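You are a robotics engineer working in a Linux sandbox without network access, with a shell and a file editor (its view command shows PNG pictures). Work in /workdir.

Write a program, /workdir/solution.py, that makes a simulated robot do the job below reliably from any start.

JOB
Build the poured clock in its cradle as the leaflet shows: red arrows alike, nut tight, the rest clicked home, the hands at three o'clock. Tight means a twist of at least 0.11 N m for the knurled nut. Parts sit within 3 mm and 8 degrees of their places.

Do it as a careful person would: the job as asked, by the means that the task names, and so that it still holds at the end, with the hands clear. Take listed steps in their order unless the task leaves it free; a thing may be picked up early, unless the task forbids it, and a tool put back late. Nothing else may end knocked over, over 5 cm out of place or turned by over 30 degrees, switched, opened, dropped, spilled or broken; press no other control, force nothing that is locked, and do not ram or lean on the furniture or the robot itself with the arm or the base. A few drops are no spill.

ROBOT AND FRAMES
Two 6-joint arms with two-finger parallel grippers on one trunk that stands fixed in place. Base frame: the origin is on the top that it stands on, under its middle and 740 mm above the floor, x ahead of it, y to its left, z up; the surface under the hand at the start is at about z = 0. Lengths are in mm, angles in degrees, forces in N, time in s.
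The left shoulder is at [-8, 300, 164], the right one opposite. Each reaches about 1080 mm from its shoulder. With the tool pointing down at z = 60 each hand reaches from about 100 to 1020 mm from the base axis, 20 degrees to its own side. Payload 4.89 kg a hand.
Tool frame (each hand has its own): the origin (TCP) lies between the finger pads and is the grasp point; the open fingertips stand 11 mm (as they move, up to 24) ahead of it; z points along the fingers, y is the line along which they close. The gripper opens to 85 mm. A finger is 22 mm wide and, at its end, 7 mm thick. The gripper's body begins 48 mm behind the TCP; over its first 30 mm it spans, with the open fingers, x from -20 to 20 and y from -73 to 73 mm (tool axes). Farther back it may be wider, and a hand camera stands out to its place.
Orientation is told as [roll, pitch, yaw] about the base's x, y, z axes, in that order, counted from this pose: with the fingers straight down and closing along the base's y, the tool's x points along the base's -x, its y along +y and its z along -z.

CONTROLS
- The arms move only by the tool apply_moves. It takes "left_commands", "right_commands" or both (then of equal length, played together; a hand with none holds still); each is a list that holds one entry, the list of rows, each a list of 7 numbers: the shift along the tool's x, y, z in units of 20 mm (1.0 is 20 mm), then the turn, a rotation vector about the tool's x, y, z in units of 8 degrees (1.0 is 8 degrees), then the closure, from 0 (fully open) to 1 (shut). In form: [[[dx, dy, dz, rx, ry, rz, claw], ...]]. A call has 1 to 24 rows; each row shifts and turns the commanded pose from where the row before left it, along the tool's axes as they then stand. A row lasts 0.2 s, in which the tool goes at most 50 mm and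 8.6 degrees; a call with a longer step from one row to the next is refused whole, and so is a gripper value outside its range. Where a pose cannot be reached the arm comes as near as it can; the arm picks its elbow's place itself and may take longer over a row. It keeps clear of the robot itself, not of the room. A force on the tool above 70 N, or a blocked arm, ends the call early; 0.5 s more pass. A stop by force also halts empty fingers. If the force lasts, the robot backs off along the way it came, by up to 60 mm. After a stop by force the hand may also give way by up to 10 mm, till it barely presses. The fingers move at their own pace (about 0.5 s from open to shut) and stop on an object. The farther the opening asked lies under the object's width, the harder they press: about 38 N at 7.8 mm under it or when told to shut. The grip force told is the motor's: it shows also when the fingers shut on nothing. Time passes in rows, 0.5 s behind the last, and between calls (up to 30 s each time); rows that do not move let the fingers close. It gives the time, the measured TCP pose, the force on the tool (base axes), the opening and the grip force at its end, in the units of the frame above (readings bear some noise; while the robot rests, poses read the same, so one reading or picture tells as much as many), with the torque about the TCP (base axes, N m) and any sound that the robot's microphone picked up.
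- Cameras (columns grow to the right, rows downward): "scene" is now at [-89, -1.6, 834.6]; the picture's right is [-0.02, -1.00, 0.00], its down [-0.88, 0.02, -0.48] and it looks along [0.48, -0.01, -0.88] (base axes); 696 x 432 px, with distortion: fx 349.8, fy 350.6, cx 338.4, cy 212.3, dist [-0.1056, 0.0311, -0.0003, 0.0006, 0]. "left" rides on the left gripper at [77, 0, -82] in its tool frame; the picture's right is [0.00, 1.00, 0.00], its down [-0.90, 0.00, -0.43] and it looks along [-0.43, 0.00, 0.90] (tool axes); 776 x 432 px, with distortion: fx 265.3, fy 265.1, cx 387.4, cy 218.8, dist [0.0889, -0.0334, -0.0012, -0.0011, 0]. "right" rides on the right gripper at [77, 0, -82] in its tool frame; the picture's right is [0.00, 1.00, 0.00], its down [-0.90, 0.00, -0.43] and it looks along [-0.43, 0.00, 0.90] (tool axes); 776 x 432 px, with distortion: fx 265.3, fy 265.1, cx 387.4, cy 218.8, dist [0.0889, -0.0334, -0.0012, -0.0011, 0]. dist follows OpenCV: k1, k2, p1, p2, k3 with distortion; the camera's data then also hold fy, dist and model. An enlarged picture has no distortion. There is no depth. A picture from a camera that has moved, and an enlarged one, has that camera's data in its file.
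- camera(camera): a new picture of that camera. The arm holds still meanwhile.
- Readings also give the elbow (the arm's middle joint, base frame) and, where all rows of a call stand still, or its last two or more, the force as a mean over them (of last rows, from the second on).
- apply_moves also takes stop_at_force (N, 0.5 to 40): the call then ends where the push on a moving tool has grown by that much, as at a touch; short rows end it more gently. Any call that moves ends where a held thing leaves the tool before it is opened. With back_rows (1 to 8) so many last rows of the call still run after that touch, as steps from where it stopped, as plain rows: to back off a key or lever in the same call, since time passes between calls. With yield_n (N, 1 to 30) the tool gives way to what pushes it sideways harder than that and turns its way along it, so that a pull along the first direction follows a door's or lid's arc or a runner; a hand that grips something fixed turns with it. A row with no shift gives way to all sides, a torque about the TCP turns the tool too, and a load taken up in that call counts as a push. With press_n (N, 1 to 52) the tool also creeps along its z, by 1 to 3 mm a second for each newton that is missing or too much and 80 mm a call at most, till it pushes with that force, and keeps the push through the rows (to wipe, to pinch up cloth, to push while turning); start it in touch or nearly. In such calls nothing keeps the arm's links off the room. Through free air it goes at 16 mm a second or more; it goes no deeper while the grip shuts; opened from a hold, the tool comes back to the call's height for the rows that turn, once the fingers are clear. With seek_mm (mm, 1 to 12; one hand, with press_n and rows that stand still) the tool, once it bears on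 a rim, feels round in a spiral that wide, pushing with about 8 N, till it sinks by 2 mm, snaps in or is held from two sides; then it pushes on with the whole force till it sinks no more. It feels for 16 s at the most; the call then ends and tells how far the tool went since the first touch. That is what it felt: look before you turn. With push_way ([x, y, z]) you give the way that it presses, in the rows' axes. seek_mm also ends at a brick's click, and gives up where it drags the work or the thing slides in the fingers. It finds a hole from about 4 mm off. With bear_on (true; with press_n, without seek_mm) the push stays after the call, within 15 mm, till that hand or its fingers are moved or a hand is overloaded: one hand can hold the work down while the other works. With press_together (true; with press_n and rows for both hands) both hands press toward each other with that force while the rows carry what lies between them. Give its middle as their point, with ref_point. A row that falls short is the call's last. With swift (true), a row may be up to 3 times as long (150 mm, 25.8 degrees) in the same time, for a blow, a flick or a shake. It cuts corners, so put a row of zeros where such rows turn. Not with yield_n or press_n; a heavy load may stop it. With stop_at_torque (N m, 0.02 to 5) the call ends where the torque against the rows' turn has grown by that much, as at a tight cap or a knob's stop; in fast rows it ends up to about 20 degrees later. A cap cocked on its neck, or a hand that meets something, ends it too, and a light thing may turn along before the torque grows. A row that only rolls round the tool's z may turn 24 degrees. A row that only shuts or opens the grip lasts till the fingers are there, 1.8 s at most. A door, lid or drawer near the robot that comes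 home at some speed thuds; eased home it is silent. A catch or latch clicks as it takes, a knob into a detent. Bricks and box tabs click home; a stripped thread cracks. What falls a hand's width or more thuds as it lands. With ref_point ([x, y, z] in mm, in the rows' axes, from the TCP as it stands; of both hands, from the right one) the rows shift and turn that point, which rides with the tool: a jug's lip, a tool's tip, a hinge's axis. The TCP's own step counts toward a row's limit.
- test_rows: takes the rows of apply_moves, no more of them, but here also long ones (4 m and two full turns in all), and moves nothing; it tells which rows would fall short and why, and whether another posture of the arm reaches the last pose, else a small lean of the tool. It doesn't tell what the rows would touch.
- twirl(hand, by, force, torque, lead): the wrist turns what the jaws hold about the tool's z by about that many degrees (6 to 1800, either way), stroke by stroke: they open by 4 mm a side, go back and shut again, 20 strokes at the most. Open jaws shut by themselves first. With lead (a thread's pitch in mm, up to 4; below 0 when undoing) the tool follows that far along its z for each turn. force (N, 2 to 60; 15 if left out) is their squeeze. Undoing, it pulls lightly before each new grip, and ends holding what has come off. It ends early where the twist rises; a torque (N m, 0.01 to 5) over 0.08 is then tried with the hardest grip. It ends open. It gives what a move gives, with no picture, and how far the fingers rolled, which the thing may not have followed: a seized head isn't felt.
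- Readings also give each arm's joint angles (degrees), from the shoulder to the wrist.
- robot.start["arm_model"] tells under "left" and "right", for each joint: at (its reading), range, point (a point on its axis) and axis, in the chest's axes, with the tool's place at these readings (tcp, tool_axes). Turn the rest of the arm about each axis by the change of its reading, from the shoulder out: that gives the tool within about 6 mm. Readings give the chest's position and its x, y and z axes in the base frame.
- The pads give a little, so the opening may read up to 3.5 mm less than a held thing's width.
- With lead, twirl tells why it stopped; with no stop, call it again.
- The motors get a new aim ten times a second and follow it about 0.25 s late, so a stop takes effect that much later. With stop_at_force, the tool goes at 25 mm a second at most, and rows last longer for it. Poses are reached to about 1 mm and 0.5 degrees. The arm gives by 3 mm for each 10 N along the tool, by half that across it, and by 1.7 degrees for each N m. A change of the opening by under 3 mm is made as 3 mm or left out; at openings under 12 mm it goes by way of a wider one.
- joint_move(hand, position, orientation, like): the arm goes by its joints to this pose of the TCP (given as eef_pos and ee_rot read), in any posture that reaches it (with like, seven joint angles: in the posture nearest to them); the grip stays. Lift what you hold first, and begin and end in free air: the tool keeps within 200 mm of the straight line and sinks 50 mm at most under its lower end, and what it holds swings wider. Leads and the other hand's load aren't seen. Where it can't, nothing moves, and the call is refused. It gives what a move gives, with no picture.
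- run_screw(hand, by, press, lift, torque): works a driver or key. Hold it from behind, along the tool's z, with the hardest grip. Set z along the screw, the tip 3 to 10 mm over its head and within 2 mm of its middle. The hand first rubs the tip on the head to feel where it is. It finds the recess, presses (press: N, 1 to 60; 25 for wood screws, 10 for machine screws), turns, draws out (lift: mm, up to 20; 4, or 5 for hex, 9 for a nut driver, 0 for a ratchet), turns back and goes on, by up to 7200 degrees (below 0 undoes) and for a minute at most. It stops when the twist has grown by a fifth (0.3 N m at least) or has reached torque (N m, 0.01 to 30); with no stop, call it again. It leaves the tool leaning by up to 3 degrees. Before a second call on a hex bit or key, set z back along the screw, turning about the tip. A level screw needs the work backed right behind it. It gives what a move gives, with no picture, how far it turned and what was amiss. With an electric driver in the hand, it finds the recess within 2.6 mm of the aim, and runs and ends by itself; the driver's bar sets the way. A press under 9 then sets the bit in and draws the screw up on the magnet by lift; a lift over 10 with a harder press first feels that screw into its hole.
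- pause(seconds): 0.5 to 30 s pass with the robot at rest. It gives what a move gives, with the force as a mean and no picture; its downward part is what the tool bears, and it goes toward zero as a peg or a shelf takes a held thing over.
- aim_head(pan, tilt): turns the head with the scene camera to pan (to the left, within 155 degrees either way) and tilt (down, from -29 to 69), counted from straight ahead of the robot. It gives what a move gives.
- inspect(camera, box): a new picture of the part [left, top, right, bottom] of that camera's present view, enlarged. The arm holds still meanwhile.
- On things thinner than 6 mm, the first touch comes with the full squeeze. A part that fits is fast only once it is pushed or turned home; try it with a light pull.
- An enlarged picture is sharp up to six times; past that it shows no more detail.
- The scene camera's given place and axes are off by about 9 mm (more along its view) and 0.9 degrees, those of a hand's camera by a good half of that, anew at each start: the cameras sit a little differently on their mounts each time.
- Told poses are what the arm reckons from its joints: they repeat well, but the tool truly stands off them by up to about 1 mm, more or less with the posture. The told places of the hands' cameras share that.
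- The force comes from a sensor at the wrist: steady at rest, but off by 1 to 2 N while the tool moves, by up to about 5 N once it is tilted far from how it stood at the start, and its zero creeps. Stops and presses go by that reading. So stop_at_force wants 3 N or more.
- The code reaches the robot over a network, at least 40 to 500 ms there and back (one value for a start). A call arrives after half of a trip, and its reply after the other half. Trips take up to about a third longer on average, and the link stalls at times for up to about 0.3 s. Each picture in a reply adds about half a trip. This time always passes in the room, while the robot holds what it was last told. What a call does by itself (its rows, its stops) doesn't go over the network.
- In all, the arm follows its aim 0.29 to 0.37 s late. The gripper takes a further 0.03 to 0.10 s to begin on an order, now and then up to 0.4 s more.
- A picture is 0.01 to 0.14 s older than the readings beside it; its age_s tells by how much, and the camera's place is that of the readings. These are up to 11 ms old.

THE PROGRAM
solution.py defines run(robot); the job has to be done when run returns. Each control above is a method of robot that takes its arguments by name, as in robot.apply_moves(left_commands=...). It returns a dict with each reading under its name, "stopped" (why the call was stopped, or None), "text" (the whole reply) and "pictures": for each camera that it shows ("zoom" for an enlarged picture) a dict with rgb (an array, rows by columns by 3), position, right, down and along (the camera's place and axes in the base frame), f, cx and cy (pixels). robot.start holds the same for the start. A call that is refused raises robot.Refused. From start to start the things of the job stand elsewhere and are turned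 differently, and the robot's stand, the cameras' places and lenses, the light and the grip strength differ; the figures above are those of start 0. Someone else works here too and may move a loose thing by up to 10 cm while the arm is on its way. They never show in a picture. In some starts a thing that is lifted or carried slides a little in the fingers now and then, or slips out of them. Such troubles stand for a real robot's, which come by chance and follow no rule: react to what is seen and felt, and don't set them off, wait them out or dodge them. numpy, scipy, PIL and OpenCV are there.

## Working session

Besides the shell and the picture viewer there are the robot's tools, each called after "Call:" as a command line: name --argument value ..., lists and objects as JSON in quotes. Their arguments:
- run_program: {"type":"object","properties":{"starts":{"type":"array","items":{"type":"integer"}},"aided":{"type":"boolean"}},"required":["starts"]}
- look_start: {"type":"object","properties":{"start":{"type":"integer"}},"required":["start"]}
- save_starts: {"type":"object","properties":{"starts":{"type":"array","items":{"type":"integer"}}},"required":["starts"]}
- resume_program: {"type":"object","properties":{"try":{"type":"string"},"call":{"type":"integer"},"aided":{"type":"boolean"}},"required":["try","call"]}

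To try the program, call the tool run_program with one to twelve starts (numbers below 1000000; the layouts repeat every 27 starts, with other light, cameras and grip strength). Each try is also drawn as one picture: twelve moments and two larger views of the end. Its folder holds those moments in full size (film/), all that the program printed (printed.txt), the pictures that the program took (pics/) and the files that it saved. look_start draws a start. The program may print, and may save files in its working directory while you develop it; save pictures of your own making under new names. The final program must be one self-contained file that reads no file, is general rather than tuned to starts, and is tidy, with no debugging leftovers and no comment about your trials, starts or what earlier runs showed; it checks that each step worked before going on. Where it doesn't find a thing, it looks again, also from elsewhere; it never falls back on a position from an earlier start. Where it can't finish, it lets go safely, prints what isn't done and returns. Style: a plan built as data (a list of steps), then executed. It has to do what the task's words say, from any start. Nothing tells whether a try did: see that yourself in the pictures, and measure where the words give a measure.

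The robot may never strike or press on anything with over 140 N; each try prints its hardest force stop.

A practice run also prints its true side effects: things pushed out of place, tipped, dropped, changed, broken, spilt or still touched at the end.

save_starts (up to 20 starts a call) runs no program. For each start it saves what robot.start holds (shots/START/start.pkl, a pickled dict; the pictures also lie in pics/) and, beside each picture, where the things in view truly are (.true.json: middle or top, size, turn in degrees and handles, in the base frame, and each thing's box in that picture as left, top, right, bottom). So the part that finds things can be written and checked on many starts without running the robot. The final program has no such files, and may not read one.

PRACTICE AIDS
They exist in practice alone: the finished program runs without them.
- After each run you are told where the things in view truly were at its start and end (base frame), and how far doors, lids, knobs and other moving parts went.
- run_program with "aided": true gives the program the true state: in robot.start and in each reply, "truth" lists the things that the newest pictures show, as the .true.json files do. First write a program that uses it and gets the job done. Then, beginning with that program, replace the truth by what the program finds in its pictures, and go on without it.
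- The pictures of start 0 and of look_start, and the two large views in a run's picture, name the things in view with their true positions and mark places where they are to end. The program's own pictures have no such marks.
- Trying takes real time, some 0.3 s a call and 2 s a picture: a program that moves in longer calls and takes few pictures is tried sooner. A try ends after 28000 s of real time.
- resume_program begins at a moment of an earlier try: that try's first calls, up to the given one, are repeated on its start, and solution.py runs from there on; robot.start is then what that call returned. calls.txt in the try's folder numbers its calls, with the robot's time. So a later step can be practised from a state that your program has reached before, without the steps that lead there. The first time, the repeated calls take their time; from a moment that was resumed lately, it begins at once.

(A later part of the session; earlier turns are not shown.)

```bash
cd /workdir && cat src/34_find.py src/35_spot.py
```

```text
# ---------------------------------------------------------------- finding the fixtures

def rack_in(view, around, half, step):
    """Rough pose of the rack's top from its grid of holes, and the places where the holes show."""
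    plan = Plan(view, around, half, step)
    response = round_edges(plan, shades(plan.rgb).mean(-1), RACK_HOLE_RADIUS)
    rack, score = match_pattern(plan, cv2.dilate(response, np.ones((5, 5))), RACK_HOLES, range(-20, 21, 2))
    if score < 0.55:
        return None, []
    return rack, [peak_near(plan, response, hole, 7) for hole in rack.to_base(RACK_HOLES)]


def rack_sighting(view, rack):
    """The rack's holes that a picture shows clearly: their places on the rack and in the picture."""
    found, holes = rack_in(view, rack, (85, 105), 0.7)
    if found is None:
        return None
    fits = [fit_circle(view, Pose(hole, found.R), RACK_HOLE_RADIUS, 1, 1.6) for hole in holes]
    clear = [i for i, (_, radius, share) in enumerate(fits) if share > 0.7 and abs(radius - RACK_HOLE_RADIUS) < 0.6]
    if len(clear) < 7:
        return None
    return RACK_HOLES[clear], view.project(np.array([fits[i][0] for i in clear]))


def adjust_mounts(sightings, rack):
    """Solves for how the hand cameras truly sit, and for the rack's pose, from sightings of its holes."""
    def mounts(x):
        return {h: Pose(m[:3], Rotation.from_rotvec(m[3:], degrees=True).as_matrix())
                for h, m in zip(HANDS, x[:12].reshape(2, 6))}

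    def misfit(x):
        placed, mount, slack = flat_pose(x[12:15], x[15]), mounts(x), x[16:].reshape(-1, 3)
        errors = [x[:12] / np.tile([4, 4, 7, 0.45, 0.45, 0.45], 2), [(x[14] - RACK_TOP) / 0.5], x[16:] / 0.3]
        for (hand, view, holes, pixels), shift in zip(sightings, slack):
            errors.append((view.mounted(mount[hand]).project(placed.to_base(holes) + shift) - pixels).ravel() / 0.25)
        return np.concatenate(errors)

    fit = least_squares(misfit, np.r_[np.zeros(12), rack.p, rack.yaw, np.zeros(3 * len(sightings))], loss="soft_l1")
    if np.median(np.abs(fit.fun)) > 1.5:
        raise Trouble("the views of the rack do not agree")
    return mounts(fit.x), flat_pose(fit.x[12:15], fit.x[15])


def redness(rgb):
    tone = shades(rgb)
    return tone[..., 0] - np.maximum(tone[..., 1], tone[..., 2])


def ring_tone(rgb):
    return shades(rgb)[..., 0]


def face_in(view, around, half, step=1.0):
    """Rough pose of the face's top from its ring of sockets, up to a twelfth of a turn."""
    plan = Plan(view, around, half, step)
    tone = ring_tone(plan.rgb)
    response = np.minimum(-round_edges(plan, tone, RING_RADIUS), round_edges(plan, tone, SOCKET_RADIUS) + 0.3)
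    face, score = match_pattern(plan, cv2.dilate(np.clip(response, 0, 1), np.ones((3, 3))), SOCKETS, np.arange(-15, 15, 1.5))
    return face if score > 0.25 else None


def face_from_rings(views, face, level=True):
    """Refines the face's pose on the white rings that the pictures show; tells how many it used."""
    seen = []
    for view in views:
        plan = Plan(view, face, 95, 0.6)
        response = -round_edges(plan, ring_tone(plan.rgb), RING_RADIUS)
        for socket in SOCKETS:
            start = Pose(peak_near(plan, response, face.to_base(socket), 5), face.R)
            centre, radius, share = fit_circle(view, start, RING_RADIUS, -1, 1.3, lambda rgb: light(rgb)[..., 0])
            if share > 0.6 and abs(radius - RING_RADIUS) < 0.5:
                seen.append((view, socket, view.project(centre)))
    if len(seen) < 3:
        return face, 0

    def moved(x):
        return Pose(face.p + x[:3], Rotation.from_rotvec(x[3:], degrees=True).as_matrix() @ face.R)

    def misfit(x):
        pose = moved(x)
        slack = vec(50, 50, 0.4, 0.2, 0.2, 50) if level else vec(50, 50, 5, 3, 3, 50)
        return np.concatenate([x / slack] + [(view.project(pose.to_base(socket)) - pixel) / 0.5 for view, socket, pixel in seen])

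    fit = least_squares(misfit, np.zeros(6), loss="soft_l1")
    return moved(fit.x), len(seen)


def by_arrow(view, face):
    """The face's pose turned so that its x runs along the red arrow, or None if the arrow does not show."""
    inside = vec([50, 0, 0], [54, 0, 0], [58, 0, 0], [62, 0, 0], [50, 4, 0], [50, -4, 0], [54, 3, 0], [54, -3, 0])
    poses = [Pose(face.p, face.R @ turn(UP, angle)) for angle in range(0, 360, 30)]
    points = np.array([pose.to_base(inside) for pose in poses])
    red = np.median(redness(view.sample(points)) * view.shows(points), axis=1)
    order = np.argsort(-red)
    return poses[order[0]] if red[order[0]] > 0.1 and red[order[0]] > red[order[1]] + 0.1 else None


def blueness(rgb):
    tone = shades(rgb)
    return tone[..., 2] - tone[..., 0]


def cradle_in(view, around, half, step=3.0):
    """Rough centre of the cradle: a bluish plate with a pale nest in it and the pale table round it."""
    plan = Plan(view, around, half, step)
    tone = blueness(plan.rgb)
    response = disc_mean(tone, 98 / step, 60 / step) - np.maximum(disc_mean(tone, 24 / step), disc_mean(tone, 125 / step, 110 / step))
    return plan.points[np.unravel_index(response.argmax(), response.shape)] if response.max() > 0.15 else None


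def cradle_from(view, around):
    """The cradle's pose from the rim of its plate and its red arrow, or None."""
    centre = cradle_in(view, flat_pose(around, 0), 170)
    if centre is None:
        return None
    for reach in (24, 4):
        centre, radius, share = fit_circle(view, flat_pose(centre, 0), PLATE_RADIUS, -1, reach, blueness)
    plan = Plan(view, flat_pose(centre, 0), 105, 0.5)
    red = cv2.GaussianBlur(redness(plan.rgb), (0, 0), 1) * (np.abs(np.linalg.norm(plan.points - centre, axis=-1) - 86) < 16)
    arrow = plan.points[red > 0.65 * red.max()]
    if share < 0.55 or abs(radius - PLATE_RADIUS) > 1.5 or len(arrow) < 400 or arrow.std(0).max() > 9:
        return None
    return flat_pose(at_height(centre, 0), bearing(arrow.mean(0) - centre))


# ---------------------------------------------------------------- finding the loose parts

def covered(plan, view, solids, margin):
    """Where solids stand in front of a plan's plane."""
    mask = np.zeros(plan.seen.shape, np.uint8)
    for solid in solids:
        corners = solid.corners
        corners[:, 2] = np.minimum(corners[:, 2], view.camera.p[2] - 20)
        pixels = plan.pixel(view.on_level(corners, plan.frame.p[2]))[:, ::-1]
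        cv2.fillConvexPoly(mask, cv2.convexHull(pixels.round().astype(np.int32)), 1)
    return cv2.distanceTransform(1 - mask, cv2.DIST_L2, 3) <= margin / plan.step


def standing_out(tones):
    """From 0 to 1: how much each place differs from nearly all of a ring round it, as a part does and an edge does not."""
    distances = []
    for dx, dy, _ in circle(15, 24):
        shifted = cv2.warpAffine(tones, np.float32([[1, 0, dx], [0, 1, dy]]), tones.shape[1::-1], borderMode=cv2.BORDER_REPLICATE)
        distances.append(((tones - shifted) ** 2).sum(-1))
    return cv2.medianBlur(np.minimum(np.sqrt(np.partition(distances, 4, axis=0)[4]), 0.3), 5) / 0.3


@dataclass
class Blob:
    """Something that may be a part: where its line of sight passes, what it could be, and along which way it lies."""

    point: np.ndarray
    kinds: list
    yaws: list = None


class Sweep:
    """A picture of the table searched for places that have the size and the colour of a part."""

    def __init__(self, view, centre, walls, stands):
        self.view = view
        self.plan = Plan(view, flat_pose(at_height(centre, centre[2] + 8), 0), 260, 1.2)
        self.free = (cv2.erode(self.plan.seen.astype(np.uint8), np.ones((7, 7))) > 0) & ~covered(self.plan, view, walls, 2)
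        self.tones = tones_of(self.plan.rgb)
        bare = self.free & ~covered(self.plan, view, stands, 5)
        bright, yellow, red = np.moveaxis(self.tones - np.median(self.tones[bare if bare.any() else self.plan.seen], 0), -1, 0)
        self.black = np.float32((bright < -0.18) & (yellow < -0.3))
        pale = (yellow > -0.9) & (bright > -0.5) & ((yellow < -0.18) & (red < -0.02) | (bright > 0.12))
        self.unusual = standing_out(self.tones) * (pale | (yellow > 0.3))

    def cell(self, point):
        pixel = self.plan.pixel(self.view.on_level(point, self.plan.frame.p[2])).round().astype(int)
        return tuple(np.clip(pixel, 0, np.array(self.free.shape) - 1))

    def peak(self, response, least):
        cell = np.unravel_index(response.argmax(), response.shape)
        return cell if response[cell] > least else None

    def misses(self, thing):
        """Whether a part's place is in plain sight and empty."""
        near = self.away_from(self.cell(thing.middle)) < min(thing.kind.reach, 20)
        signs = self.black if thing.kind is MOVEMENT else self.unusual
        return self.free[near].all() and signs[near].mean() < 0.15

    def hide(self, solids):
        self.free &= ~covered(self.plan, self.view, solids, 3)

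    def blobs(self):
        """Yields, for one place after the other, the blobs that it could belong to."""
        boxes = disc_mean(self.black * self.free, 22, 6) - disc_mean(self.black, 50, 42)
        while (cell := self.peak(boxes, 0.5)) is not None:
            yield [Blob(self.plan.points[cell], [MOVEMENT])]
            boxes *= self.away_from(cell) > 60
        untried = np.ones(self.free.shape, bool)
        while (cell := self.peak(untried * self.strength(), 0.5)) is not None:
            yield self.long_blob(cell) + [Blob(self.plan.points[cell], SMALL_KINDS)]
            untried &= self.away_from(cell) > 14

    def away_from(self, cell):
        return np.linalg.norm(self.plan.points - self.plan.points[cell], axis=-1)

    def strength(self):
        unusual = np.float32(self.unusual * self.free)
        return disc_mean(unusual, 4.5) + 0.1 * disc_mean(unusual, 8)

    def long_blob(self, cell):
        """The pale stretch that a place belongs to, if it is as long and as narrow as a hand of the clock."""
        near = self.away_from(cell) < 7
        alike = np.linalg.norm(self.tones - np.percentile(self.tones[near], (80, 30, 30), axis=0).diagonal(), axis=-1) < 0.25
        labels = cv2.connectedComponents(alike.astype(np.uint8))[1]
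        points = self.plan.points[labels == np.bincount(labels[near], alike[near]).argmax()]
        axes = np.linalg.eigh(np.cov(points.T, bias=True))[1].T
        along = points @ axes[2]
        if not 50 < np.ptp(along) < 105 or np.ptp(points @ axes[1]) > 26:
            return []
        yaws = bearing(axes[2]) + np.add.outer((0, 180), np.arange(-6, 7, 3)).ravel()
        return [Blob(points[[along.argmin(), along.argmax()]].mean(0), [HOUR_HAND, MINUTE_HAND], yaws)]


def supported(room, kind, pose, view):
    """The poses along a part's line of sight in which it rests on a floor."""
    middle, points = pose.to_base(kind.middle), pose.to_base(kind.points)
    foot, poses = points[:, 2].min(), []
    for floor in room.floors:
        shift = view.on_level(middle, middle[2] + floor.top - foot) - middle
        low = points[points[:, 2] < foot + 1] + shift
        low = np.concatenate([low, (low + low.mean(0)) / 2, [low.mean(0)]])
        if floor.distance(low).min() < 1.5 and clearance(room.floors, points + shift).min() > -3:
            if not any(abs(other.p[2] - pose.p[2] - shift[2]) < 0.1 for other in poses):
                poses.append(pose.shifted(shift))
    return poses


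def identify(room, views, blob):
    """The part that fits a blob best in pictures from one or more places."""
    spot = views[0].on_level(blob.point, room.level(blob.point) + 6) - 6 * UP
    reach = max(kind.reach for kind in blob.kinds) + 11
    scale = max(1.0, reach / 36)
    rough = [Patch(view, spot + 6 * UP, reach + 4 * i, 0.5 * scale) for i, view in enumerate(views)]
    gold = any(patch.gold > 0.15 for patch in rough)
    guesses = []
    for kind in [kind for kind in blob.kinds if kind not in SMALL_KINDS or (kind.colour == "gold") == gold]:
        for tilt in kind.tilts:
            yaws = yaws_of(kind, tilt) if blob.yaws is None else blob.yaws
            fits = [slide_to_fit(kind, resting(kind, tilt, yaw, spot), rough[0], 7 * scale ** 2) for yaw in yaws]
            for _, pose in sorted(fits, key=lambda fit: -fit[0])[:2]:
                guesses += [(fit_of(kind, on, rough), kind, tilt, on) for on in supported(room, kind, pose, views[0])]
    if not guesses:
        return None
    guesses = sorted(guesses, key=lambda guess: -guess[0])[:4]
    middle = guesses[0][3].to_base(guesses[0][1].middle)
    fine = [Patch(view, middle, reach - 3, 0.28 * scale) for view in views]
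    fits = [(*refine(kind, pose, fine, slack_of(kind, tilt, len(views))), kind) for _, kind, tilt, pose in guesses]
    fit, pose, kind = max(fits, key=lambda fit: fit[0])
    return Thing(kind, pose, fit, len(views) > 1)


def slack_of(kind, tilt, views):
    leaning = 8 if tilt % 90 else 4 if kind.symmetry == 1 and views > 1 else 1
    return vec(5, 5, 0.3 if leaning == 1 else 1, leaning, leaning, 30)
```

```bash
cd /workdir && cat src/40_rig.py src/45_scout.py
```

```text
# ---------------------------------------------------------------- moving and looking

class Rig:
    """The robot's controls in terms of base-frame poses."""

    def __init__(self, robot):
        self.robot = robot
        self.state = dict(robot.start)
        chest = Pose(np.array(self.state["chest position"]), np.array(self.state["chest axes"]).T)
        self.arms = {h: Arm(self.state["arm_model"][h], chest) for h in HANDS}
        self.aim = {h: self.pose(h) for h in HANDS}
        self.claw = {h: 1 - min(self.gap(h), FULL_GAP) / FULL_GAP for h in HANDS}
        self.lens = {name: View.of(picture) for name, picture in self.state["pictures"].items()}
        self.mount = {h: Pose(self.pose(h).to_local(self.lens[h].camera.p), self.pose(h).R.T @ self.lens[h].camera.R)
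                      for h in HANDS}
        self.tall = []
        self.correction = {name: Pose(np.zeros(3), np.eye(3)) for name in self.lens}

    def pose(self, hand):
        angles = Rotation.from_euler("xyz", self.state[hand + "_ee_rot"], degrees=True)
        return Pose(np.array(self.state[hand + "_eef_pos"], float), angles.as_matrix() @ tool_down(0))

    def gap(self, hand):
        return self.state[hand + "_finger_gap"]

    def force(self, hand):
        return np.array(self.state.get(hand + "_mean force", self.state[hand + "_force"]), float)

    def call(self, control, **arguments):
        reply = getattr(self.robot, control)(**arguments)
        if "time_s" in reply:
            self.state = reply
        return reply

    def row(self, hand, start, end):
        shift, spin = start.to_local(end.p) / 20, turn_between(start.R, end.R) / 8
        return [float(x) for x in (*shift, *spin, self.claw[hand])]

    def play(self, paths, rest=0, **options):
        """Runs one row to each pose of the paths; tells why it ended early, or None."""
        count = max(len(path) for path in paths.values()) + rest
        paths = {h: [self.aim[h]] + path + [(path or [self.aim[h]])[-1]] * (count - len(path)) for h, path in paths.items()}
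        for first in range(0, count, 24):
            last = min(first + 24, count)
            rows = {h + "_commands": [[self.row(h, *path[i:i + 2]) for i in range(first, last)]]
                    for h, path in paths.items()}
            stopped = self.call("apply_moves", **rows, **options)["stopped"]
            row = re.search(r"row (\d+).*on the row's line", stopped or "")
            for hand, path in paths.items():
                now, self.aim[hand] = self.pose(hand), path[last]
                if row:
                    self.aim[hand] = nearest_on(path[first:first + int(row[1]) + 1], now)
                elif stopped or "press_n" in options:
                    self.aim[hand] = now
                elif norm(now.p - path[last].p) > 16 or norm(turn_between(now.R, path[last].R)) > 5:
                    self.aim[hand], stopped = now, "fell short"
            if stopped:
                return stopped
        return None

    @staticmethod
    def line(start, end, step=45.0, spin=8.0):
        change = turn_between(start.R, end.R)
        count = int(max(1, np.ceil(norm(end.p - start.p) / step), np.ceil(norm(change) / spin)))
        return [between(start, end, t) for t in np.arange(1, count + 1) / count]

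    def move(self, hand, pose, step=45.0, rest=0, **options):
        return self.play({hand: self.line(self.aim[hand], pose, step)}, rest, **options)

    def settle(self, hand, pose):
        """Brings a hand in free air to a pose, making up for any drift of the commanded pose."""
        for _ in range(2):
            now = self.pose(hand)
            if norm(now.p - pose.p) < 0.8 and norm(turn_between(now.R, pose.R)) < 0.45:
                return
            if norm(self.aim[hand].p - pose.p) < 0.01 and norm(turn_between(self.aim[hand].R, pose.R)) < 0.01:
                self.aim[hand] = between(self.aim[hand], now, 0.75)
            self.move(hand, pose, rest=2)

    def can_follow(self, hand, path):
        """Whether the joints allow a path and the robot stays clear of itself on it."""
        arm, path = self.arms[hand], [self.aim[hand]] + path
        angles = [arm.solve(pose) for pose in path]
        if any(q is None for q in angles) or np.abs(np.diff(angles, axis=0)).max() > 45:
            return False
        if min(arm.room(pose) for pose in path[1:]) < min(1.5, arm.room(path[0])):
            return False
        if clearance(self.tall, np.array([pose.to_base(hand_skin(40, 12)) for pose in path[1:]])).min() < 4:
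            return False
        path = [path[i] for i in np.unique(np.linspace(0, len(path) - 1, 25).round().astype(int))]
        rows = [self.row(hand, a, b) for a, b in zip(path, path[1:])]
        try:
            return "short" not in self.call("test_rows", **{hand + "_commands": [rows]})["text"]
        except self.robot.Refused:
            return False

    def route(self, hand, goal, then=(), height=TRAVEL_HEIGHT):
        """A path over everything on the table to a pose, from which the poses in then can follow."""
        start = self.aim[hand]
        (lean0, yaw0), (lean1, yaw1) = lean_and_yaw(start.R), lean_and_yaw(goal.R)
        if apart(start.p, goal.p) < 12 and norm(turn_between(start.R, goal.R)) < 12:
            height = 0.0
        first, last = (at_height(p, max(p[2], height)) for p in (start.p, goal.p))
        onward = [p for a, b in zip([goal, *then], then) for p in self.line(a, b)]
        middle = (first + last) / 2
        detours = [middle, vec(330, middle[1], middle[2]), vec(280, SIDE[hand] * 130, middle[2] + 40),
                   vec(380, middle[1] * 0.6, middle[2] + 90)]
        for via, swing in product(detours, sorted(wrap(yaw1 - yaw0) + vec(-360, 0, 360), key=abs)[:2]):
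            length = norm(via - first) + norm(last - via)
            count = int(np.ceil(max(length / 42, (abs(swing) + norm(lean1 - lean0)) / 8, 1)))
            knot = norm(via - first) / max(length, 1e-6)
            path = self.line(start, Pose(first, start.R)) if norm(first - start.p) > 1 else []
            for t in np.arange(1, count + 1) / count:
                p = [np.interp(t, [0, knot, 1], column) for column in np.array([first, via, last]).T]
                lean = Rotation.from_rotvec(lean0 + (lean1 - lean0) * t, degrees=True).as_matrix()
                path.append(Pose(np.array(p), lean @ tool_down(yaw0 + swing * t)))
            path += self.line(path[-1], goal) if norm(last - goal.p) > 1 else []
            if self.can_follow(hand, path + onward):
                return path
        return None

    def travel(self, hand, goal, rest=0, height=TRAVEL_HEIGHT):
        path = self.route(hand, goal, height=height)
        if path is None:
            raise Trouble(f"the {hand} hand has no way to {goal.p.round()}")
        self.follow(hand, path, rest)

    def follow(self, hand, path, rest=0):
        stopped = self.play({hand: path}, rest)
        if stopped:
            raise Trouble(f"the {hand} hand was held up: {stopped}")

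    def park(self, hand):
        goal = Pose(vec(330, SIDE[hand] * 600, 360), tool_down(0))
        if norm(self.aim[hand].p - goal.p) > 20:
            self.travel(hand, goal)

    def by_nearness(self, point):
        """The hands, the one that suits a point best first."""
        return sorted(HANDS, key=lambda hand: apart(point, self.arms[hand].base) + 0.15 * apart(point, self.aim[hand].p))

    def set_gap(self, hand, gap):
        self.claw[hand] = float(np.clip(1 - gap / FULL_GAP, 0, 1))

    def grip(self, hand, gap):
        self.set_gap(hand, gap)
        self.play({hand: [self.aim[hand]]})
        return self.gap(hand)

    def camera_at(self, hand, pose):
        mount = self.mount[hand]
        return replace(self.lens[hand], camera=Pose(pose.to_base(mount.p), pose.R @ mount.R))

    def look(self, camera, point=None, zoom=1.0):
        """A picture of that camera, enlarged round a point."""
        lens = self.lens[camera]
        if camera in HANDS:
            lens = self.camera_at(camera, self.pose(camera)).mounted(self.correction[camera])
        size = vec(*lens.rgb.shape[1::-1])
        half = size / zoom / 2
        middle = size / 2 if point is None else np.clip(lens.project(point), half, size - half)
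        reply = self.call("inspect", camera=camera, box=[float(x) for x in (*(middle - half), *(middle + half))])
        return View.of(reply["pictures"]["zoom"]).mounted(self.correction[camera])


# ---------------------------------------------------------------- looking for things

class Scout:
    """Takes the hand cameras round the table and keeps the model of the room up to date."""

    HIGH = [vec(10, 0, 245)]
    OVER_CLOCK = [vec(45, 0, 170)]
    CLOSE = [vec(25, -50, 100), vec(25, 50, 100)]
    GOOD_FIT = 0.42

    def __init__(self, rig):
        self.rig = rig
        self.room = None
        self.leads = []
        self.rounds = 0

    def overview(self, tilt):
        """A picture of the table from the head, with the arms out of its way."""
        rig = self.rig
        for hand in HANDS:
            rig.park(hand)
        rig.call("aim_head", pan=0, tilt=tilt)
        rig.lens["scene"] = View.of(rig.call("camera", camera="scene")["pictures"]["scene"])
        return rig.look("scene", vec(330, 0, 0), 1.7)

    def find_fixtures(self):
        """Finds rack and cradle, and on the way how the hand cameras truly sit."""
        for tilt in (64, 58, 69):
            view = self.overview(tilt)
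            rack = rack_in(view, flat_pose(vec(300, -100, RACK_TOP), 0), (220, 380), 1.4)[0]
            centre = cradle_in(view, flat_pose(vec(330, 50, PLATE_TOP), 0), (250, 400))
            if rack is not None and centre is not None:
                break
        else:
            raise Trouble("the rack and the cradle do not show")
        rig, sightings = self.rig, []
        rig.tall = Room(rack, flat_pose(at_height(centre, 0), rack.yaw), []).tall
        for hand in HANDS:
            rig.park(OTHER[hand])
            sightings += self.sight_rack(hand, rack)
        mounts, rack = adjust_mounts(sightings, rack)
        rig.correction.update(mounts)
        self.room = Room(rack, flat_pose(at_height(centre, 0), rack.yaw), rig.arms.values())
        cradles = []
        for yaw in (90, -90, 0, 180):
            hand, _ = self.stand_over(at_height(centre, 50), self.OVER_CLOCK, yaw)
            cradles += filter(None, [cradle_from(rig.look(hand, centre, 1.2), centre)])
            if len(cradles) == 2:
                self.room = Room(rack, between(*cradles, 0.5), rig.arms.values())
                rig.tall = self.room.tall
                return
        raise Trouble("the cradle does not show clearly")

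    def sight_rack(self, hand, rack):
        sightings = []
        for yaw, pitch, height in ((90, 0, 135), (0, 0, 110), (0, 20, 140), (-90, 0, 135), (-180, 0, 110),
                                   (-45, 0, 120), (45, 20, 150), (135, -20, 120), (-135, 20, 150)):
            pose = holding(vec(45, 0, height), rack.p, tool_axes(yaw * SIDE[hand], pitch))
            path = len(sightings) < 5 and self.rig.arms[hand].can_take(pose) and self.rig.route(hand, pose)
            if path:
                self.rig.follow(hand, path, rest=2)
                view = self.rig.look(hand, rack.p, 1.7)
                holes = rack_sighting(view, rack)
                sightings += [(hand, view, *holes)] if holes else []
        if len(sightings) < 3:
            raise Trouble(f"the {hand} camera does not see the rack's holes")
        return sightings

    def stand_over(self, point, offsets, yaw=0.0, hands=None, pitches=(0, 20, 40)):
        """Brings a hand to the first of some poses that have a point at these offsets and in plain sight."""
        rig, room = self.rig, self.room
        choices = sorted(product(range(len(pitches)), range(-180, 180, 30)), key=lambda c: 70 * c[0] + abs(c[1]))
        for strict, hand in product((True, False), hands or rig.by_nearness(point)):
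            tries = 0
            for index, swing in choices:
                poses = [holding(offset, point, tool_axes(yaw + swing, pitches[index])) for offset in offsets]
                if tries < 6 and all(self.suits(hand, pose, point if strict else None) for pose in poses):
                    rig.park(OTHER[hand])
                    path, tries = rig.route(hand, poses[0], poses[1:]), tries + 1
                    if path:
                        rig.follow(hand, path, rest=2)
                        return hand, poses
        raise Trouble(f"no camera gets a view of {point.round()}")

    def suits(self, hand, pose, point):
        if not self.rig.arms[hand].can_take(pose):
            return False
        gap = round(self.rig.gap(hand))
        if clearance(self.room.walls + [self.room.table], pose.to_base(hand_skin(gap, 10))).min() < 15:
            return False
        view = self.rig.camera_at(hand, pose)
        return point is None or not any(self.room.hides(view, point + aside) for aside in circle(7, 4))

    def find_face(self):
        """Measures the face where it was last seen, else wherever it is near the cradle."""
        room = self.room
        places = [room.face.p] if room.face else []
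        places += [room.cradle.to_base(vec(x, y, FACE_TOP)) for x, y in ((20, 260), (-120, 330), (60, 420), (0, 0), (-120, -150), (60, -250))]
        for place, yaw in product(places, (0, -60)):
            known = room.face is not None and place is room.face.p
            hand, _ = self.stand_over(place, self.OVER_CLOCK, yaw)
            view = self.rig.look(hand, place, 1.3 if known else 1.0)
            rough = face_in(view, flat_pose(place, 0), 130 if known else 240, 1.0 if known else 1.3)
            if rough is None:
                continue
            if apart(rough.p, place) > 25 or not known:
                hand, _ = self.stand_over(rough.p, self.OVER_CLOCK, yaw)
                view = self.rig.look(hand, rough.p, 1.3)
            face, rings = face_from_rings([view], rough)
            if rings >= 6 and (face := by_arrow(view, face)):
                room.face = face
                return face
        raise Trouble("the face is nowhere to be seen")

    def scan(self, hand, centre, zoom):
        """Brings the list of loose parts up to date for what a hand's camera sees from where it is."""
        rig, room = self.rig, self.room
        own = [Solid.box(rig.pose(hand), *spans) for spans in fingers(rig.gap(hand))]
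        sweep = Sweep(rig.look(hand, centre, zoom), at_height(centre, 0), room.walls + own + [room.arrow], room.stands)
        room.things = [thing for thing in room.things if not sweep.misses(thing)]
        for thing in room.things:
            sweep.hide(thing.solids)
        for blobs in sweep.blobs():
            point = blobs[0].point
            if not room.within(point):
                continue
            size = 2 * max(kind.reach for kind in blobs[0].kinds) + 45
            view = rig.look(hand, point, np.clip(1.63 * norm(point - sweep.view.camera.p) / size, 1, 6))
            for blob in blobs:
                thing = identify(room, [view], blob)
                if thing and thing.fit > self.GOOD_FIT:
                    room.add(thing)
                    sweep.hide(thing.solids)
                    break

    def survey_spots(self):
        """Places to look at, one round over the table; each round looks from another side and between the last."""
        cradle, odd = self.room.cradle.p, self.rounds % 2
        rows = [(cradle[0] + 90 - 60 * odd, (130, -110, -380)), (cradle[0] - 120 - 60 * odd, (-380, -110, 130))]
        spots = [vec(x, cradle[1] + y + (130 * odd if y > 0 else -60 * odd), 0) for x, ys in rows for y in ys]
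        return spots + [vec(50 - 50 * odd, 170, 0), vec(50 - 50 * odd, -170, 0)]

    def survey(self, done=lambda: False):
        """Goes once round the table, or until what is wanted has turned up."""
        yaw, spots = (0, 100, -100, 180)[self.rounds % 4], self.survey_spots()
        self.rounds += 1
        for spot in sorted(spots, key=lambda spot: self.rig.by_nearness(spot)[0]):
            if done():
                return
            try:
                hand, _ = self.stand_over(spot, self.HIGH, yaw)
            except Trouble:
                continue
            self.scan(hand, spot, 1.4)

    def examine(self, thing):
        """Looks closely from two sides at a part and at what lies round it; None if it is not there."""
        rig, room, middle = self.rig, self.room, thing.middle
        long = thing.kind not in SMALL_KINDS
        hand, poses = self.stand_over(middle, [offset + long * 30 * UP for offset in self.CLOSE])
        zoom = 2.2 if long else 4.0
        views = [rig.look(hand, middle, zoom)]
        rig.move(hand, poses[1], rest=2)
        self.scan(hand, middle, 1.2)
        if thing not in room.things:
            return None
        views.append(rig.look(hand, middle, zoom))
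        kinds = [MOVEMENT] if thing.kind is MOVEMENT else [HOUR_HAND, MINUTE_HAND] if long else SMALL_KINDS
        room.things.remove(thing)
        found = identify(room, views[::-1], Blob(middle, kinds, thing.pose.yaw + np.arange(-8, 9, 4) if long else None))
        if found and found.fit > self.GOOD_FIT:
            return room.add(found)
        return None
```

```bash
cd /workdir && cat dev/build.sh dev/proxy.py dev/x0.py dev/spy.py dev/e15.py dev/id_test.py dev/lg.sh dev/snaps.py dev/data.py
```

```text
#!/bin/bash
# build.sh [experiment.py] : dev build with logging proxy ; build.sh final : clean build
cd /workdir
if [ "$1" = final ]; then cat src/*.py > solution.py; else cat src/*.py "$@" dev/proxy.py > solution.py; fi
python3 -m py_compile solution.py
import pickle as _pk, time as _time, traceback as _tb
_L=open('log.txt','w')
def log(*a): print(*a,file=_L,flush=True)
def _r(x): return '['+' '.join(f'{v:.1f}' for v in x)+']'
class Proxy:
    def __init__(s,robot):
        s._r=robot; s.Refused=robot.Refused; s.start=robot.start; s.n=0; s._f=open('calls.pkl','wb'); s.truth=robot.start.get('truth'); s.t0=_time.time()
        s.known={(t['name'],tuple(t['centre'])):t for t in s.truth or []}
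        _pk.dump(robot.start,s._f)
    def __getattr__(s,name):
        def f(**kw):
            s.n+=1
            try: o=getattr(s._r,name)(**kw)
            except s.Refused as e:
                log(s.n,name,'REFUSED',e); _pk.dump((s.n,name,kw,('refused',str(e))),s._f); s._f.flush(); raise
            lite=dict(o); lite['pictures']={k:{a:b for a,b in p.items() if a!='rgb'} for k,p in o.get('pictures',{}).items()}
            _pk.dump((s.n,name,kw,lite),s._f); s._f.flush()
            if o.get('truth'): s.truth=o['truth']; s.known.update({(t['name'],tuple(t['centre'])):t for t in s.truth})
            hands=[h for h in ('left','right') if h+'_commands' in kw or kw.get('hand')==h] or (['left','right'] if name=='pause' else [])
            opt={k:v for k,v in kw.items() if not k.endswith('_commands') and k!='box'}
            t=f"{s.n} {name[:5]} t={o.get('time_s','')} {opt or ''}"
            if 'time_s' in o:
                for h in hands:
                    t+=f" {h[0].upper()}{len(kw[h+'_commands'][0]) if h+'_commands' in kw else ''} p{_r(o[h+'_eef_pos'])} r{_r(o[h+'_ee_rot'])} F{_r(o.get(h+'_mean force',o[h+'_force']))} g{o[h+'_finger_gap']}/{o[h+'_finger_force']:.0f}"
            known=('time_s','left_','right_','chest ','head pan','right joints allow','left joints allow','truth')
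            extra=[l for l in o['text'].split('\n') if not l.startswith(known)] if name not in('inspect','camera') else []
            log(t,'|'.join(extra)[:400])
            return o
        return f
_run=run
def run(robot):
    p=Proxy(robot)
    try: _run(p)
    except Exception: log(_tb.format_exc()); print(_tb.format_exc()[-900:])
    print('real',round(_time.time()-p.t0),'s')
# ---- experiment helpers
def tip_ahead(gap): return float(np.sqrt(57.5**2-(gap/2-5.7)**2)-33)
def calibrate(rig):
    for h in HANDS: rig.park(h)
    rig.call('aim_head',pan=0,tilt=64)
    rig.lens['scene']=View.of(rig.call('camera',camera='scene')['pictures']['scene'])
    rack,_=rack_in(rig.look('scene',vec(330,-50,0),1.8),flat_pose(vec(300,-100,14),0),(220,380),1.4)
    S=[]
    for h in HANDS:
        rig.set_gap(h,FULL_GAP); s=SIDE[h]
        for yaw,pitch,z in ((90,0,175),(0,0,150),(0,20,180),(-90,0,175),(-180,0,150)):
            P=holding(vec(45,0,z-40),rack.p,tool_axes(yaw*s,pitch))
            path=rig.route(h,P)
            if not path: continue
            rig.follow(h,path,2)
            v=rig.look(h,rack.p,1.7); x=rack_sighting(v,rack)
            if x: S.append((h,v,*x))
        rig.park(h)
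    m,rack=adjust_mounts(S,rack); rig.correction.update(m)
    log('RACK',rack.p,rack.yaw,len(S))
    return rack
def truth(robot,name):
    return [t for t in robot.known.values() if t['name']==name]
def snap(rig,tag,cam,point=None,zoom=1.0):
    v=rig.look(cam,point,zoom); log('SNAP',tag,rig.robot.n)
    cv2.imwrite(f'snap_{rig.robot.n:03d}_{tag}.jpg',v.rgb[:,:,::-1])
    _pk.dump((v.rgb,v.camera.p,v.camera.R,v.focal,v.centre,{h:(rig.pose(h).p,rig.pose(h).R,rig.gap(h)) for h in HANDS}),open(f'snap_{rig.robot.n:03d}_{tag}.pkl','wb'))
    return v
def checkpoint(rig,**kw):
    r=rig.robot; rig.robot=None
    def enc(o):
        if isinstance(o,(Pose,View,Arm,Rig)) : return ('@',type(o).__name__,enc(o.__dict__))
        if isinstance(o,dict): return {k:enc(v) for k,v in o.items()}
        if isinstance(o,list): return [enc(v) for v in o]
        return o
    _pk.dump(enc(dict(rig=rig,known=r.known,**kw)),open(f'cp_{r.n}.pkl','wb')); rig.robot=r; log('CHECKPOINT',r.n)
def restore(robot,path):
    def dec(o):
        if isinstance(o,tuple) and len(o)==3 and isinstance(o[0],str) and o[0]=='@':
            c=globals()[o[1]]; x=c.__new__(c); x.__dict__.update(dec(o[2])); return x
        if isinstance(o,dict): return {k:dec(v) for k,v in o.items()}
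        if isinstance(o,list): return [dec(v) for v in o]
        return o
    d=dec(_pk.load(open(path,'rb'))); d['rig'].robot=robot; robot.known=d['known']; robot.n=int(path.split('_')[-1][:-4])
    return d
def leaning(b,p,yaw): return turn(heading(b+90),p)@tool_down(yaw)
def xfit(k,views,spot,tilts=None):
    reach=k.reach+11
    rough=Patch(views[0],spot+UP*7,reach,0.5)
    s,p=max((slide_to_fit(k,resting(k,tl,yaw,spot),rough,6) for tl,yaw in attitudes(k,tilts)),key=lambda a:a[0])
    s,p=refine(k,p,[Patch(v,p.to_base(k.middle),reach,0.28) for v in views],vec(5,5,0.3,1,1,30))
    log('FIT',k.name,round(s,2),p.to_base(k.middle).round(1),round(lean_of(p.R[:,2])),round(bearing(p.R[:,2])),round(p.yaw))
    return p
# ---- records what identify is given, for offline work
_identify=identify; _look=Rig.look; _ID=[]; _RB=[None]
def _spy_look(self,*a,**k):
    v=_look(self,*a,**k); v.n=self.robot.n; _RB[0]=self.robot; return v
Rig.look=_spy_look
def identify(room,views,blob):
    t0=_time.time(); t=_identify(room,views,blob)
    _ID.append(dict(views=[(v.n,v.camera.p,v.camera.R,v.focal,v.centre) for v in views],point=blob.point,kinds=[k.name for k in blob.kinds],yaws=blob.yaws,
        rack=(room.rack.p,room.rack.R),cradle=(room.cradle.p,room.cradle.R),face=room.face and (room.face.p,room.face.R),truth=_RB[0].truth,
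        out=t and (t.kind.name,t.pose.p,t.pose.R,t.fit)))
    _pk.dump(_ID,open('ident.pkl','wb'))
    log('ID',len(views),t and f'{t.kind.name} {t.fit:.2f} {_r(t.middle)} tilt{t.tilt:.0f}' or _r(blob.point),f'{_time.time()-t0:.1f}s')
    return t
def run(robot):
    rig=Rig(robot); sc=Scout(rig); sc.find_fixtures(); log('CRADLE',sc.room.cradle.p,sc.room.cradle.yaw)
    f=sc.find_face(); log('FACE',f.p,f.yaw)
    sc.survey()
    def census(): 
        import collections; return dict(collections.Counter(t.kind.name[:5] for t in sc.room.things))
    print(robot.n,*[f'{k}{v}' for k,v in census().items()])
    for t in sorted(sc.room.things,key=lambda t:t.middle[1]):
        if t in sc.room.things:
            try: sc.examine(t)
            except Trouble as e: log('TROUBLE',e)
    print(*[f'{k}{v}' for k,v in census().items()])
    _pk.dump(([(t.kind.name,t.pose.p,t.pose.R,t.fit) for t in sc.room.things],list(robot.known.values())),open('things.pkl','wb'))
# id_test.py DIRS... [-r] [-v N]: checks recorded (or, with -r, recomputed) identifications against the truth
exec(open('/workdir/dev/data.py').read())
import time,collections
from multiprocessing import Pool
K={'small hour marker':SMALL,'large hour marker':LARGE,'knurled nut':NUT,'dial washer':WASHER,'centre cap':CAP,'corner cap':STRANGER,'short hour hand':HOUR_HAND,'long minute hand':MINUTE_HAND,'clock movement':MOVEMENT}
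BY={k.name:k for k in K.values()}
args=[a for a in sys.argv[1:] if not a.startswith('-')]; redo='-r' in sys.argv; only=[int(a[2:]) for a in sys.argv if a.startswith('-v')]
pat=([a[2:] for a in sys.argv if a.startswith('-k')] or [''])[0]
class A:
    def __init__(s,b): s.base=b
def load(d,r):
    room=Room(Pose(*r['rack']),Pose(*r['cradle']),[A(vec(60,420,0)),A(vec(60,-420,0))]); room.face=r['face'] and Pose(*r['face'])
    V=[View(rgb_of(d,n),Pose(p,R),f,c,np.zeros(5)) for n,p,R,f,c in r['views']]
    ks=[BY[k] for k in r['kinds']]
    return room,V,Blob(r['point'],SMALL_KINDS if len(ks)==len(SMALL_KINDS) else ks,r['yaws'])
def one(job):
    d,i,r=job; T=[t for t in r['truth'] if t['name'] in K]
    cam=View(None,Pose(*r['views'][0][1:3]),None,None,None)
    def off(t): return apart(cam.on_level(r['point'],t['centre'][2] if 'movem' not in t['name'] else 12),t['centre'])
    t=min(T,key=off,default=None)
    if t and off(t)>(12 if K[t['name']] in SMALL_KINDS else 30): t=None
    if pat and not re.search(pat,t['name'] if t else 'none'): return None
    room,V,blob=load(d,r); t0=time.time()
    th=identify(room,V,blob) if redo else r['out'] and Thing(BY[r['out'][0]],Pose(*r['out'][1:3]),r['out'][3])
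    dt=time.time()-t0; im=None; err=None
    if t and th and th.kind is K[t['name']] and (abs(th.tilt-t['tilt'])<13 or th.kind in(NUT,WASHER) and abs(180-th.tilt-t['tilt'])<13) and norm(th.middle-t['centre'])<(7 if len(V)==1 else 4):
        e=th.middle-t['centre']; dy=0
        if t['tilt']==90: e=e@turn(UP,bearing(th.pose.R[:,2])); dy=wrap(bearing(th.pose.R[:,2])-t['yaw'],180)
        elif th.kind.symmetry: dy=wrap(th.pose.yaw-t['yaw'],90)
        err=(*e,th.tilt-t['tilt'],dy); cls='ok' if th.fit>Scout.GOOD_FIT else 'weak'
        if len(V)>1 and (norm(e[:2])>1.8 or abs(dy)>10): cls='off'
    elif t: cls='wrong'
    else: cls='false' if th and th.fit>Scout.GOOD_FIT else 'rejected'
    if cls not in('ok','rejected'):
        c=th.middle if th else r['point']; P=Patch(V[0],c,th.kind.reach+10 if th else 25,(th.kind.reach+10 if th else 25)/75); im=P.view.rgb.copy()
        if th:
            for u in P.view.project(th.pose.to_base(outline(th.kind,th.pose,P.view,4)[0])): cv2.circle(im,(int(u[0]+.5),int(u[1]+.5)),0,(255,0,255),-1)
    lab=f"{d.split('start')[-1]}.{i} {cls[0]}{len(V)} "+(f"{th.kind.name[:3]}{th.tilt:.0f} {th.fit:.2f}" if th else '')+(f" {t['name'][:2]}{t['tilt']}" if t else '')
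    return len(V),t['name'][:9] if t else 'none',cls,th.fit if th else 0,err,im,lab,dt
if __name__=='__main__':
    jobs=[(d,i,r) for d in args for i,r in enumerate(pickle.load(open(d+'/ident.pkl','rb'))) if not only or len(r['views']) in only]
    with Pool(2) as p: R=[r for r in p.map(one,jobs,4) if r]
    for key in sorted({r[:2] for r in R}):
        S=[r for r in R if r[:2]==key]; E=np.array([r[4] for r in S if r[4]]); F=[r[3] for r in S if r[4] or key[1]=='none']
        print(*key,*[f'{k}{v}' for k,v in collections.Counter(r[2] for r in S).items()],'fit',np.percentile(F,(0,10,50,90,100)) if F else '',*(('m',E.mean(0).round(1),'sd',E.std(0).round(1)) if len(E) else ()),f'{np.mean([r[7] for r in S]):.1f}s' if redo else '')
    B=[r for r in R if r[5] is not None]; B.sort(key=lambda r:(-r[0],r[2])); B=B[::len(B)//40+1]
    if B: montage([r[5] for r in B],10,(156,156),labels=[r[6] for r in B])
#!/bin/bash
# lg.sh DIR [width] : the log without noise
grep -v -e SNAP -e inspe -e test_ -e '^left_' -e '^right_' -e '^chest' -e '^head' -e '^truth' -e '^stopped in' -e '^None' $1/log.txt | sed -e "s/the force on the tool changed by as much as was asked; the commanded pose now lies on the row's line, as far along as the tool got/TOUCH/" -e "s/stop_at_force/saf/" | cut -c1-${2:-300}
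import sys
exec(open('/workdir/dev/data.py').read())
d=sys.argv[1]; pat=sys.argv[2] if len(sys.argv)>2 else ''; cols=int(sys.argv[3]) if len(sys.argv)>3 else 3
import re
F=[f for f in sorted(glob.glob(d+'/snap_*.jpg')) if re.search(pat,os.path.basename(f))]
w=1500//cols
montage([cv2.imread(f)[:,:,::-1] for f in F],cols,(w,int(w*436/776)),labels=[os.path.basename(f)[5:-4] for f in F])
import pickle,glob,os,sys
exec(''.join(open(f).read() for f in sorted(glob.glob('/workdir/src/*.py'))))
@lru_cache(None)
def calls(d):
    f=open(d+'/calls.pkl','rb'); start=pickle.load(f); C=[]
    while True:
        try: C.append(pickle.load(f))
        except Exception: return start,C
@lru_cache(None)
def picmap(d):
    ns=[c[0] for c in calls(d)[1] if isinstance(c[3],dict) and c[3]['pictures']]
    fs=sorted([f for f in glob.glob(d+'/pics/*.png') if '/000_' not in f],key=lambda f:int(os.path.basename(f).split('_')[0]))
    return dict(zip(ns,fs[-len(ns):] if len(fs)>len(ns) else fs))
def rgb_of(d,n): return cv2.imread(picmap(d)[n])[:,:,::-1].copy()
def dataset(d):
    D,T=pickle.load(open(d+'/data.pkl','rb'))
    for r in D: r['dir']=d
    return D,T
def view_of(r): return View(rgb_of(r['dir'],r['n']),Pose(*r['camera']),r['focal'],r['centre'],np.zeros(5))
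def montage(ims,cols,size=None,out='/workdir/tmp/a.png',labels=None):
    size=size or ims[0].shape[1::-1]; L=[]
    for i,im in enumerate(ims):
        im=np.clip(im,0,255).astype(np.uint8)
        if im.ndim==2: im=np.dstack([im]*3)
        im=cv2.resize(im,size,interpolation=cv2.INTER_AREA)[:,:,::-1].copy()
        if labels: cv2.putText(im,str(labels[i]),(3,12),0,0.42,(0,0,0),3); cv2.putText(im,str(labels[i]),(3,12),0,0.42,(255,255,255),1)
        L.append(im)
    while len(L)%cols: L.append(np.zeros_like(L[0]))
    cv2.imwrite(out,np.vstack([np.hstack(L[i:i+cols]) for i in range(0,len(L),cols)]))
SETS=['/workdir/runs/'+s for s in '011_start0 011_start1 011_start5 011_start9 011_start11 011_start16 011_start20 011_start22 010_start6 010_start12 010_start17 009_start2'.split()]
def calib(d):
    f=d+'/calib.pkl'
    if not os.path.exists(f):
        D,T=dataset(d)
        v=view_of([r for r in D if r['tag']=='scene2'][0])
        rack,_=rack_in(v,flat_pose(vec(300,-100,14),0),(220,380),1.4)
        S=[]
        for r in D:
            if r['tag']=='rack':
                v=view_of(r); s=rack_sighting(v,rack)
                if s: S.append((r['cam'],v,*s))
        m,rack=adjust_mounts(S,rack)
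        pickle.dump(({h:(m[h].p,m[h].R) for h in m},rack.p,rack.yaw,len(S)),open(f,'wb'))
    m,p,yaw,n=pickle.load(open(f,'rb'))
    return {h:Pose(*m[h]) for h in m},flat_pose(p,yaw)
def cview(r): return view_of(r).mounted(calib(r['dir'])[0][r['cam']])
def tool_of(r):
    C=[c for c in calls(r['dir'])[1] if c[0]<=r['n'] and isinstance(c[3],dict) and 'time_s' in c[3]][-1][3]; h=r['cam']
    return Pose(np.array(C[h+'_eef_pos'],float),Rotation.from_euler('xyz',C[h+'_ee_rot'],degrees=True).as_matrix()@tool_down(0))
def draw(im,uv,col=(255,0,255),closed=True,th=1):
    cv2.polylines(im,[np.round(np.asarray(uv)*16).astype(np.int32).reshape(-1,1,2)],closed,col,th,cv2.LINE_AA,4)
np.set_printoptions(suppress=True,linewidth=200,precision=2)
def snapv(d,pat):
    f=sorted(glob.glob(f'{d}/snap_*{pat}.pkl'))[0]; rgb,p,R,fo,ce,H=pickle.load(open(f,'rb'))
    return View(rgb,Pose(p,R),fo,ce,np.zeros(5)),{h:(Pose(*H[h][:2]),H[h][2]) for h in H}
def side_plan(v,c,half,step,gain=1.3,grid=5):
    n=unit(at_height(v.camera.p-c,0)); fr=Pose(c,np.stack([-UP,np.cross(n,-UP),n],1))
    pl=Plan(v,fr,half,step); im=np.clip(pl.rgb*gain,0,255).astype(np.uint8)
    for z in range(-50,150,1):
        r=int(round(pl.pixel(at_height(c,z))[0]))
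        cv2.line(im,(0,r),(14 if z%grid==0 else 6,r),(255,0,255),1)
        if z%grid==0: cv2.putText(im,str(z),(16,r+4),0,0.4,(255,0,255),1)
    return pl,im
```

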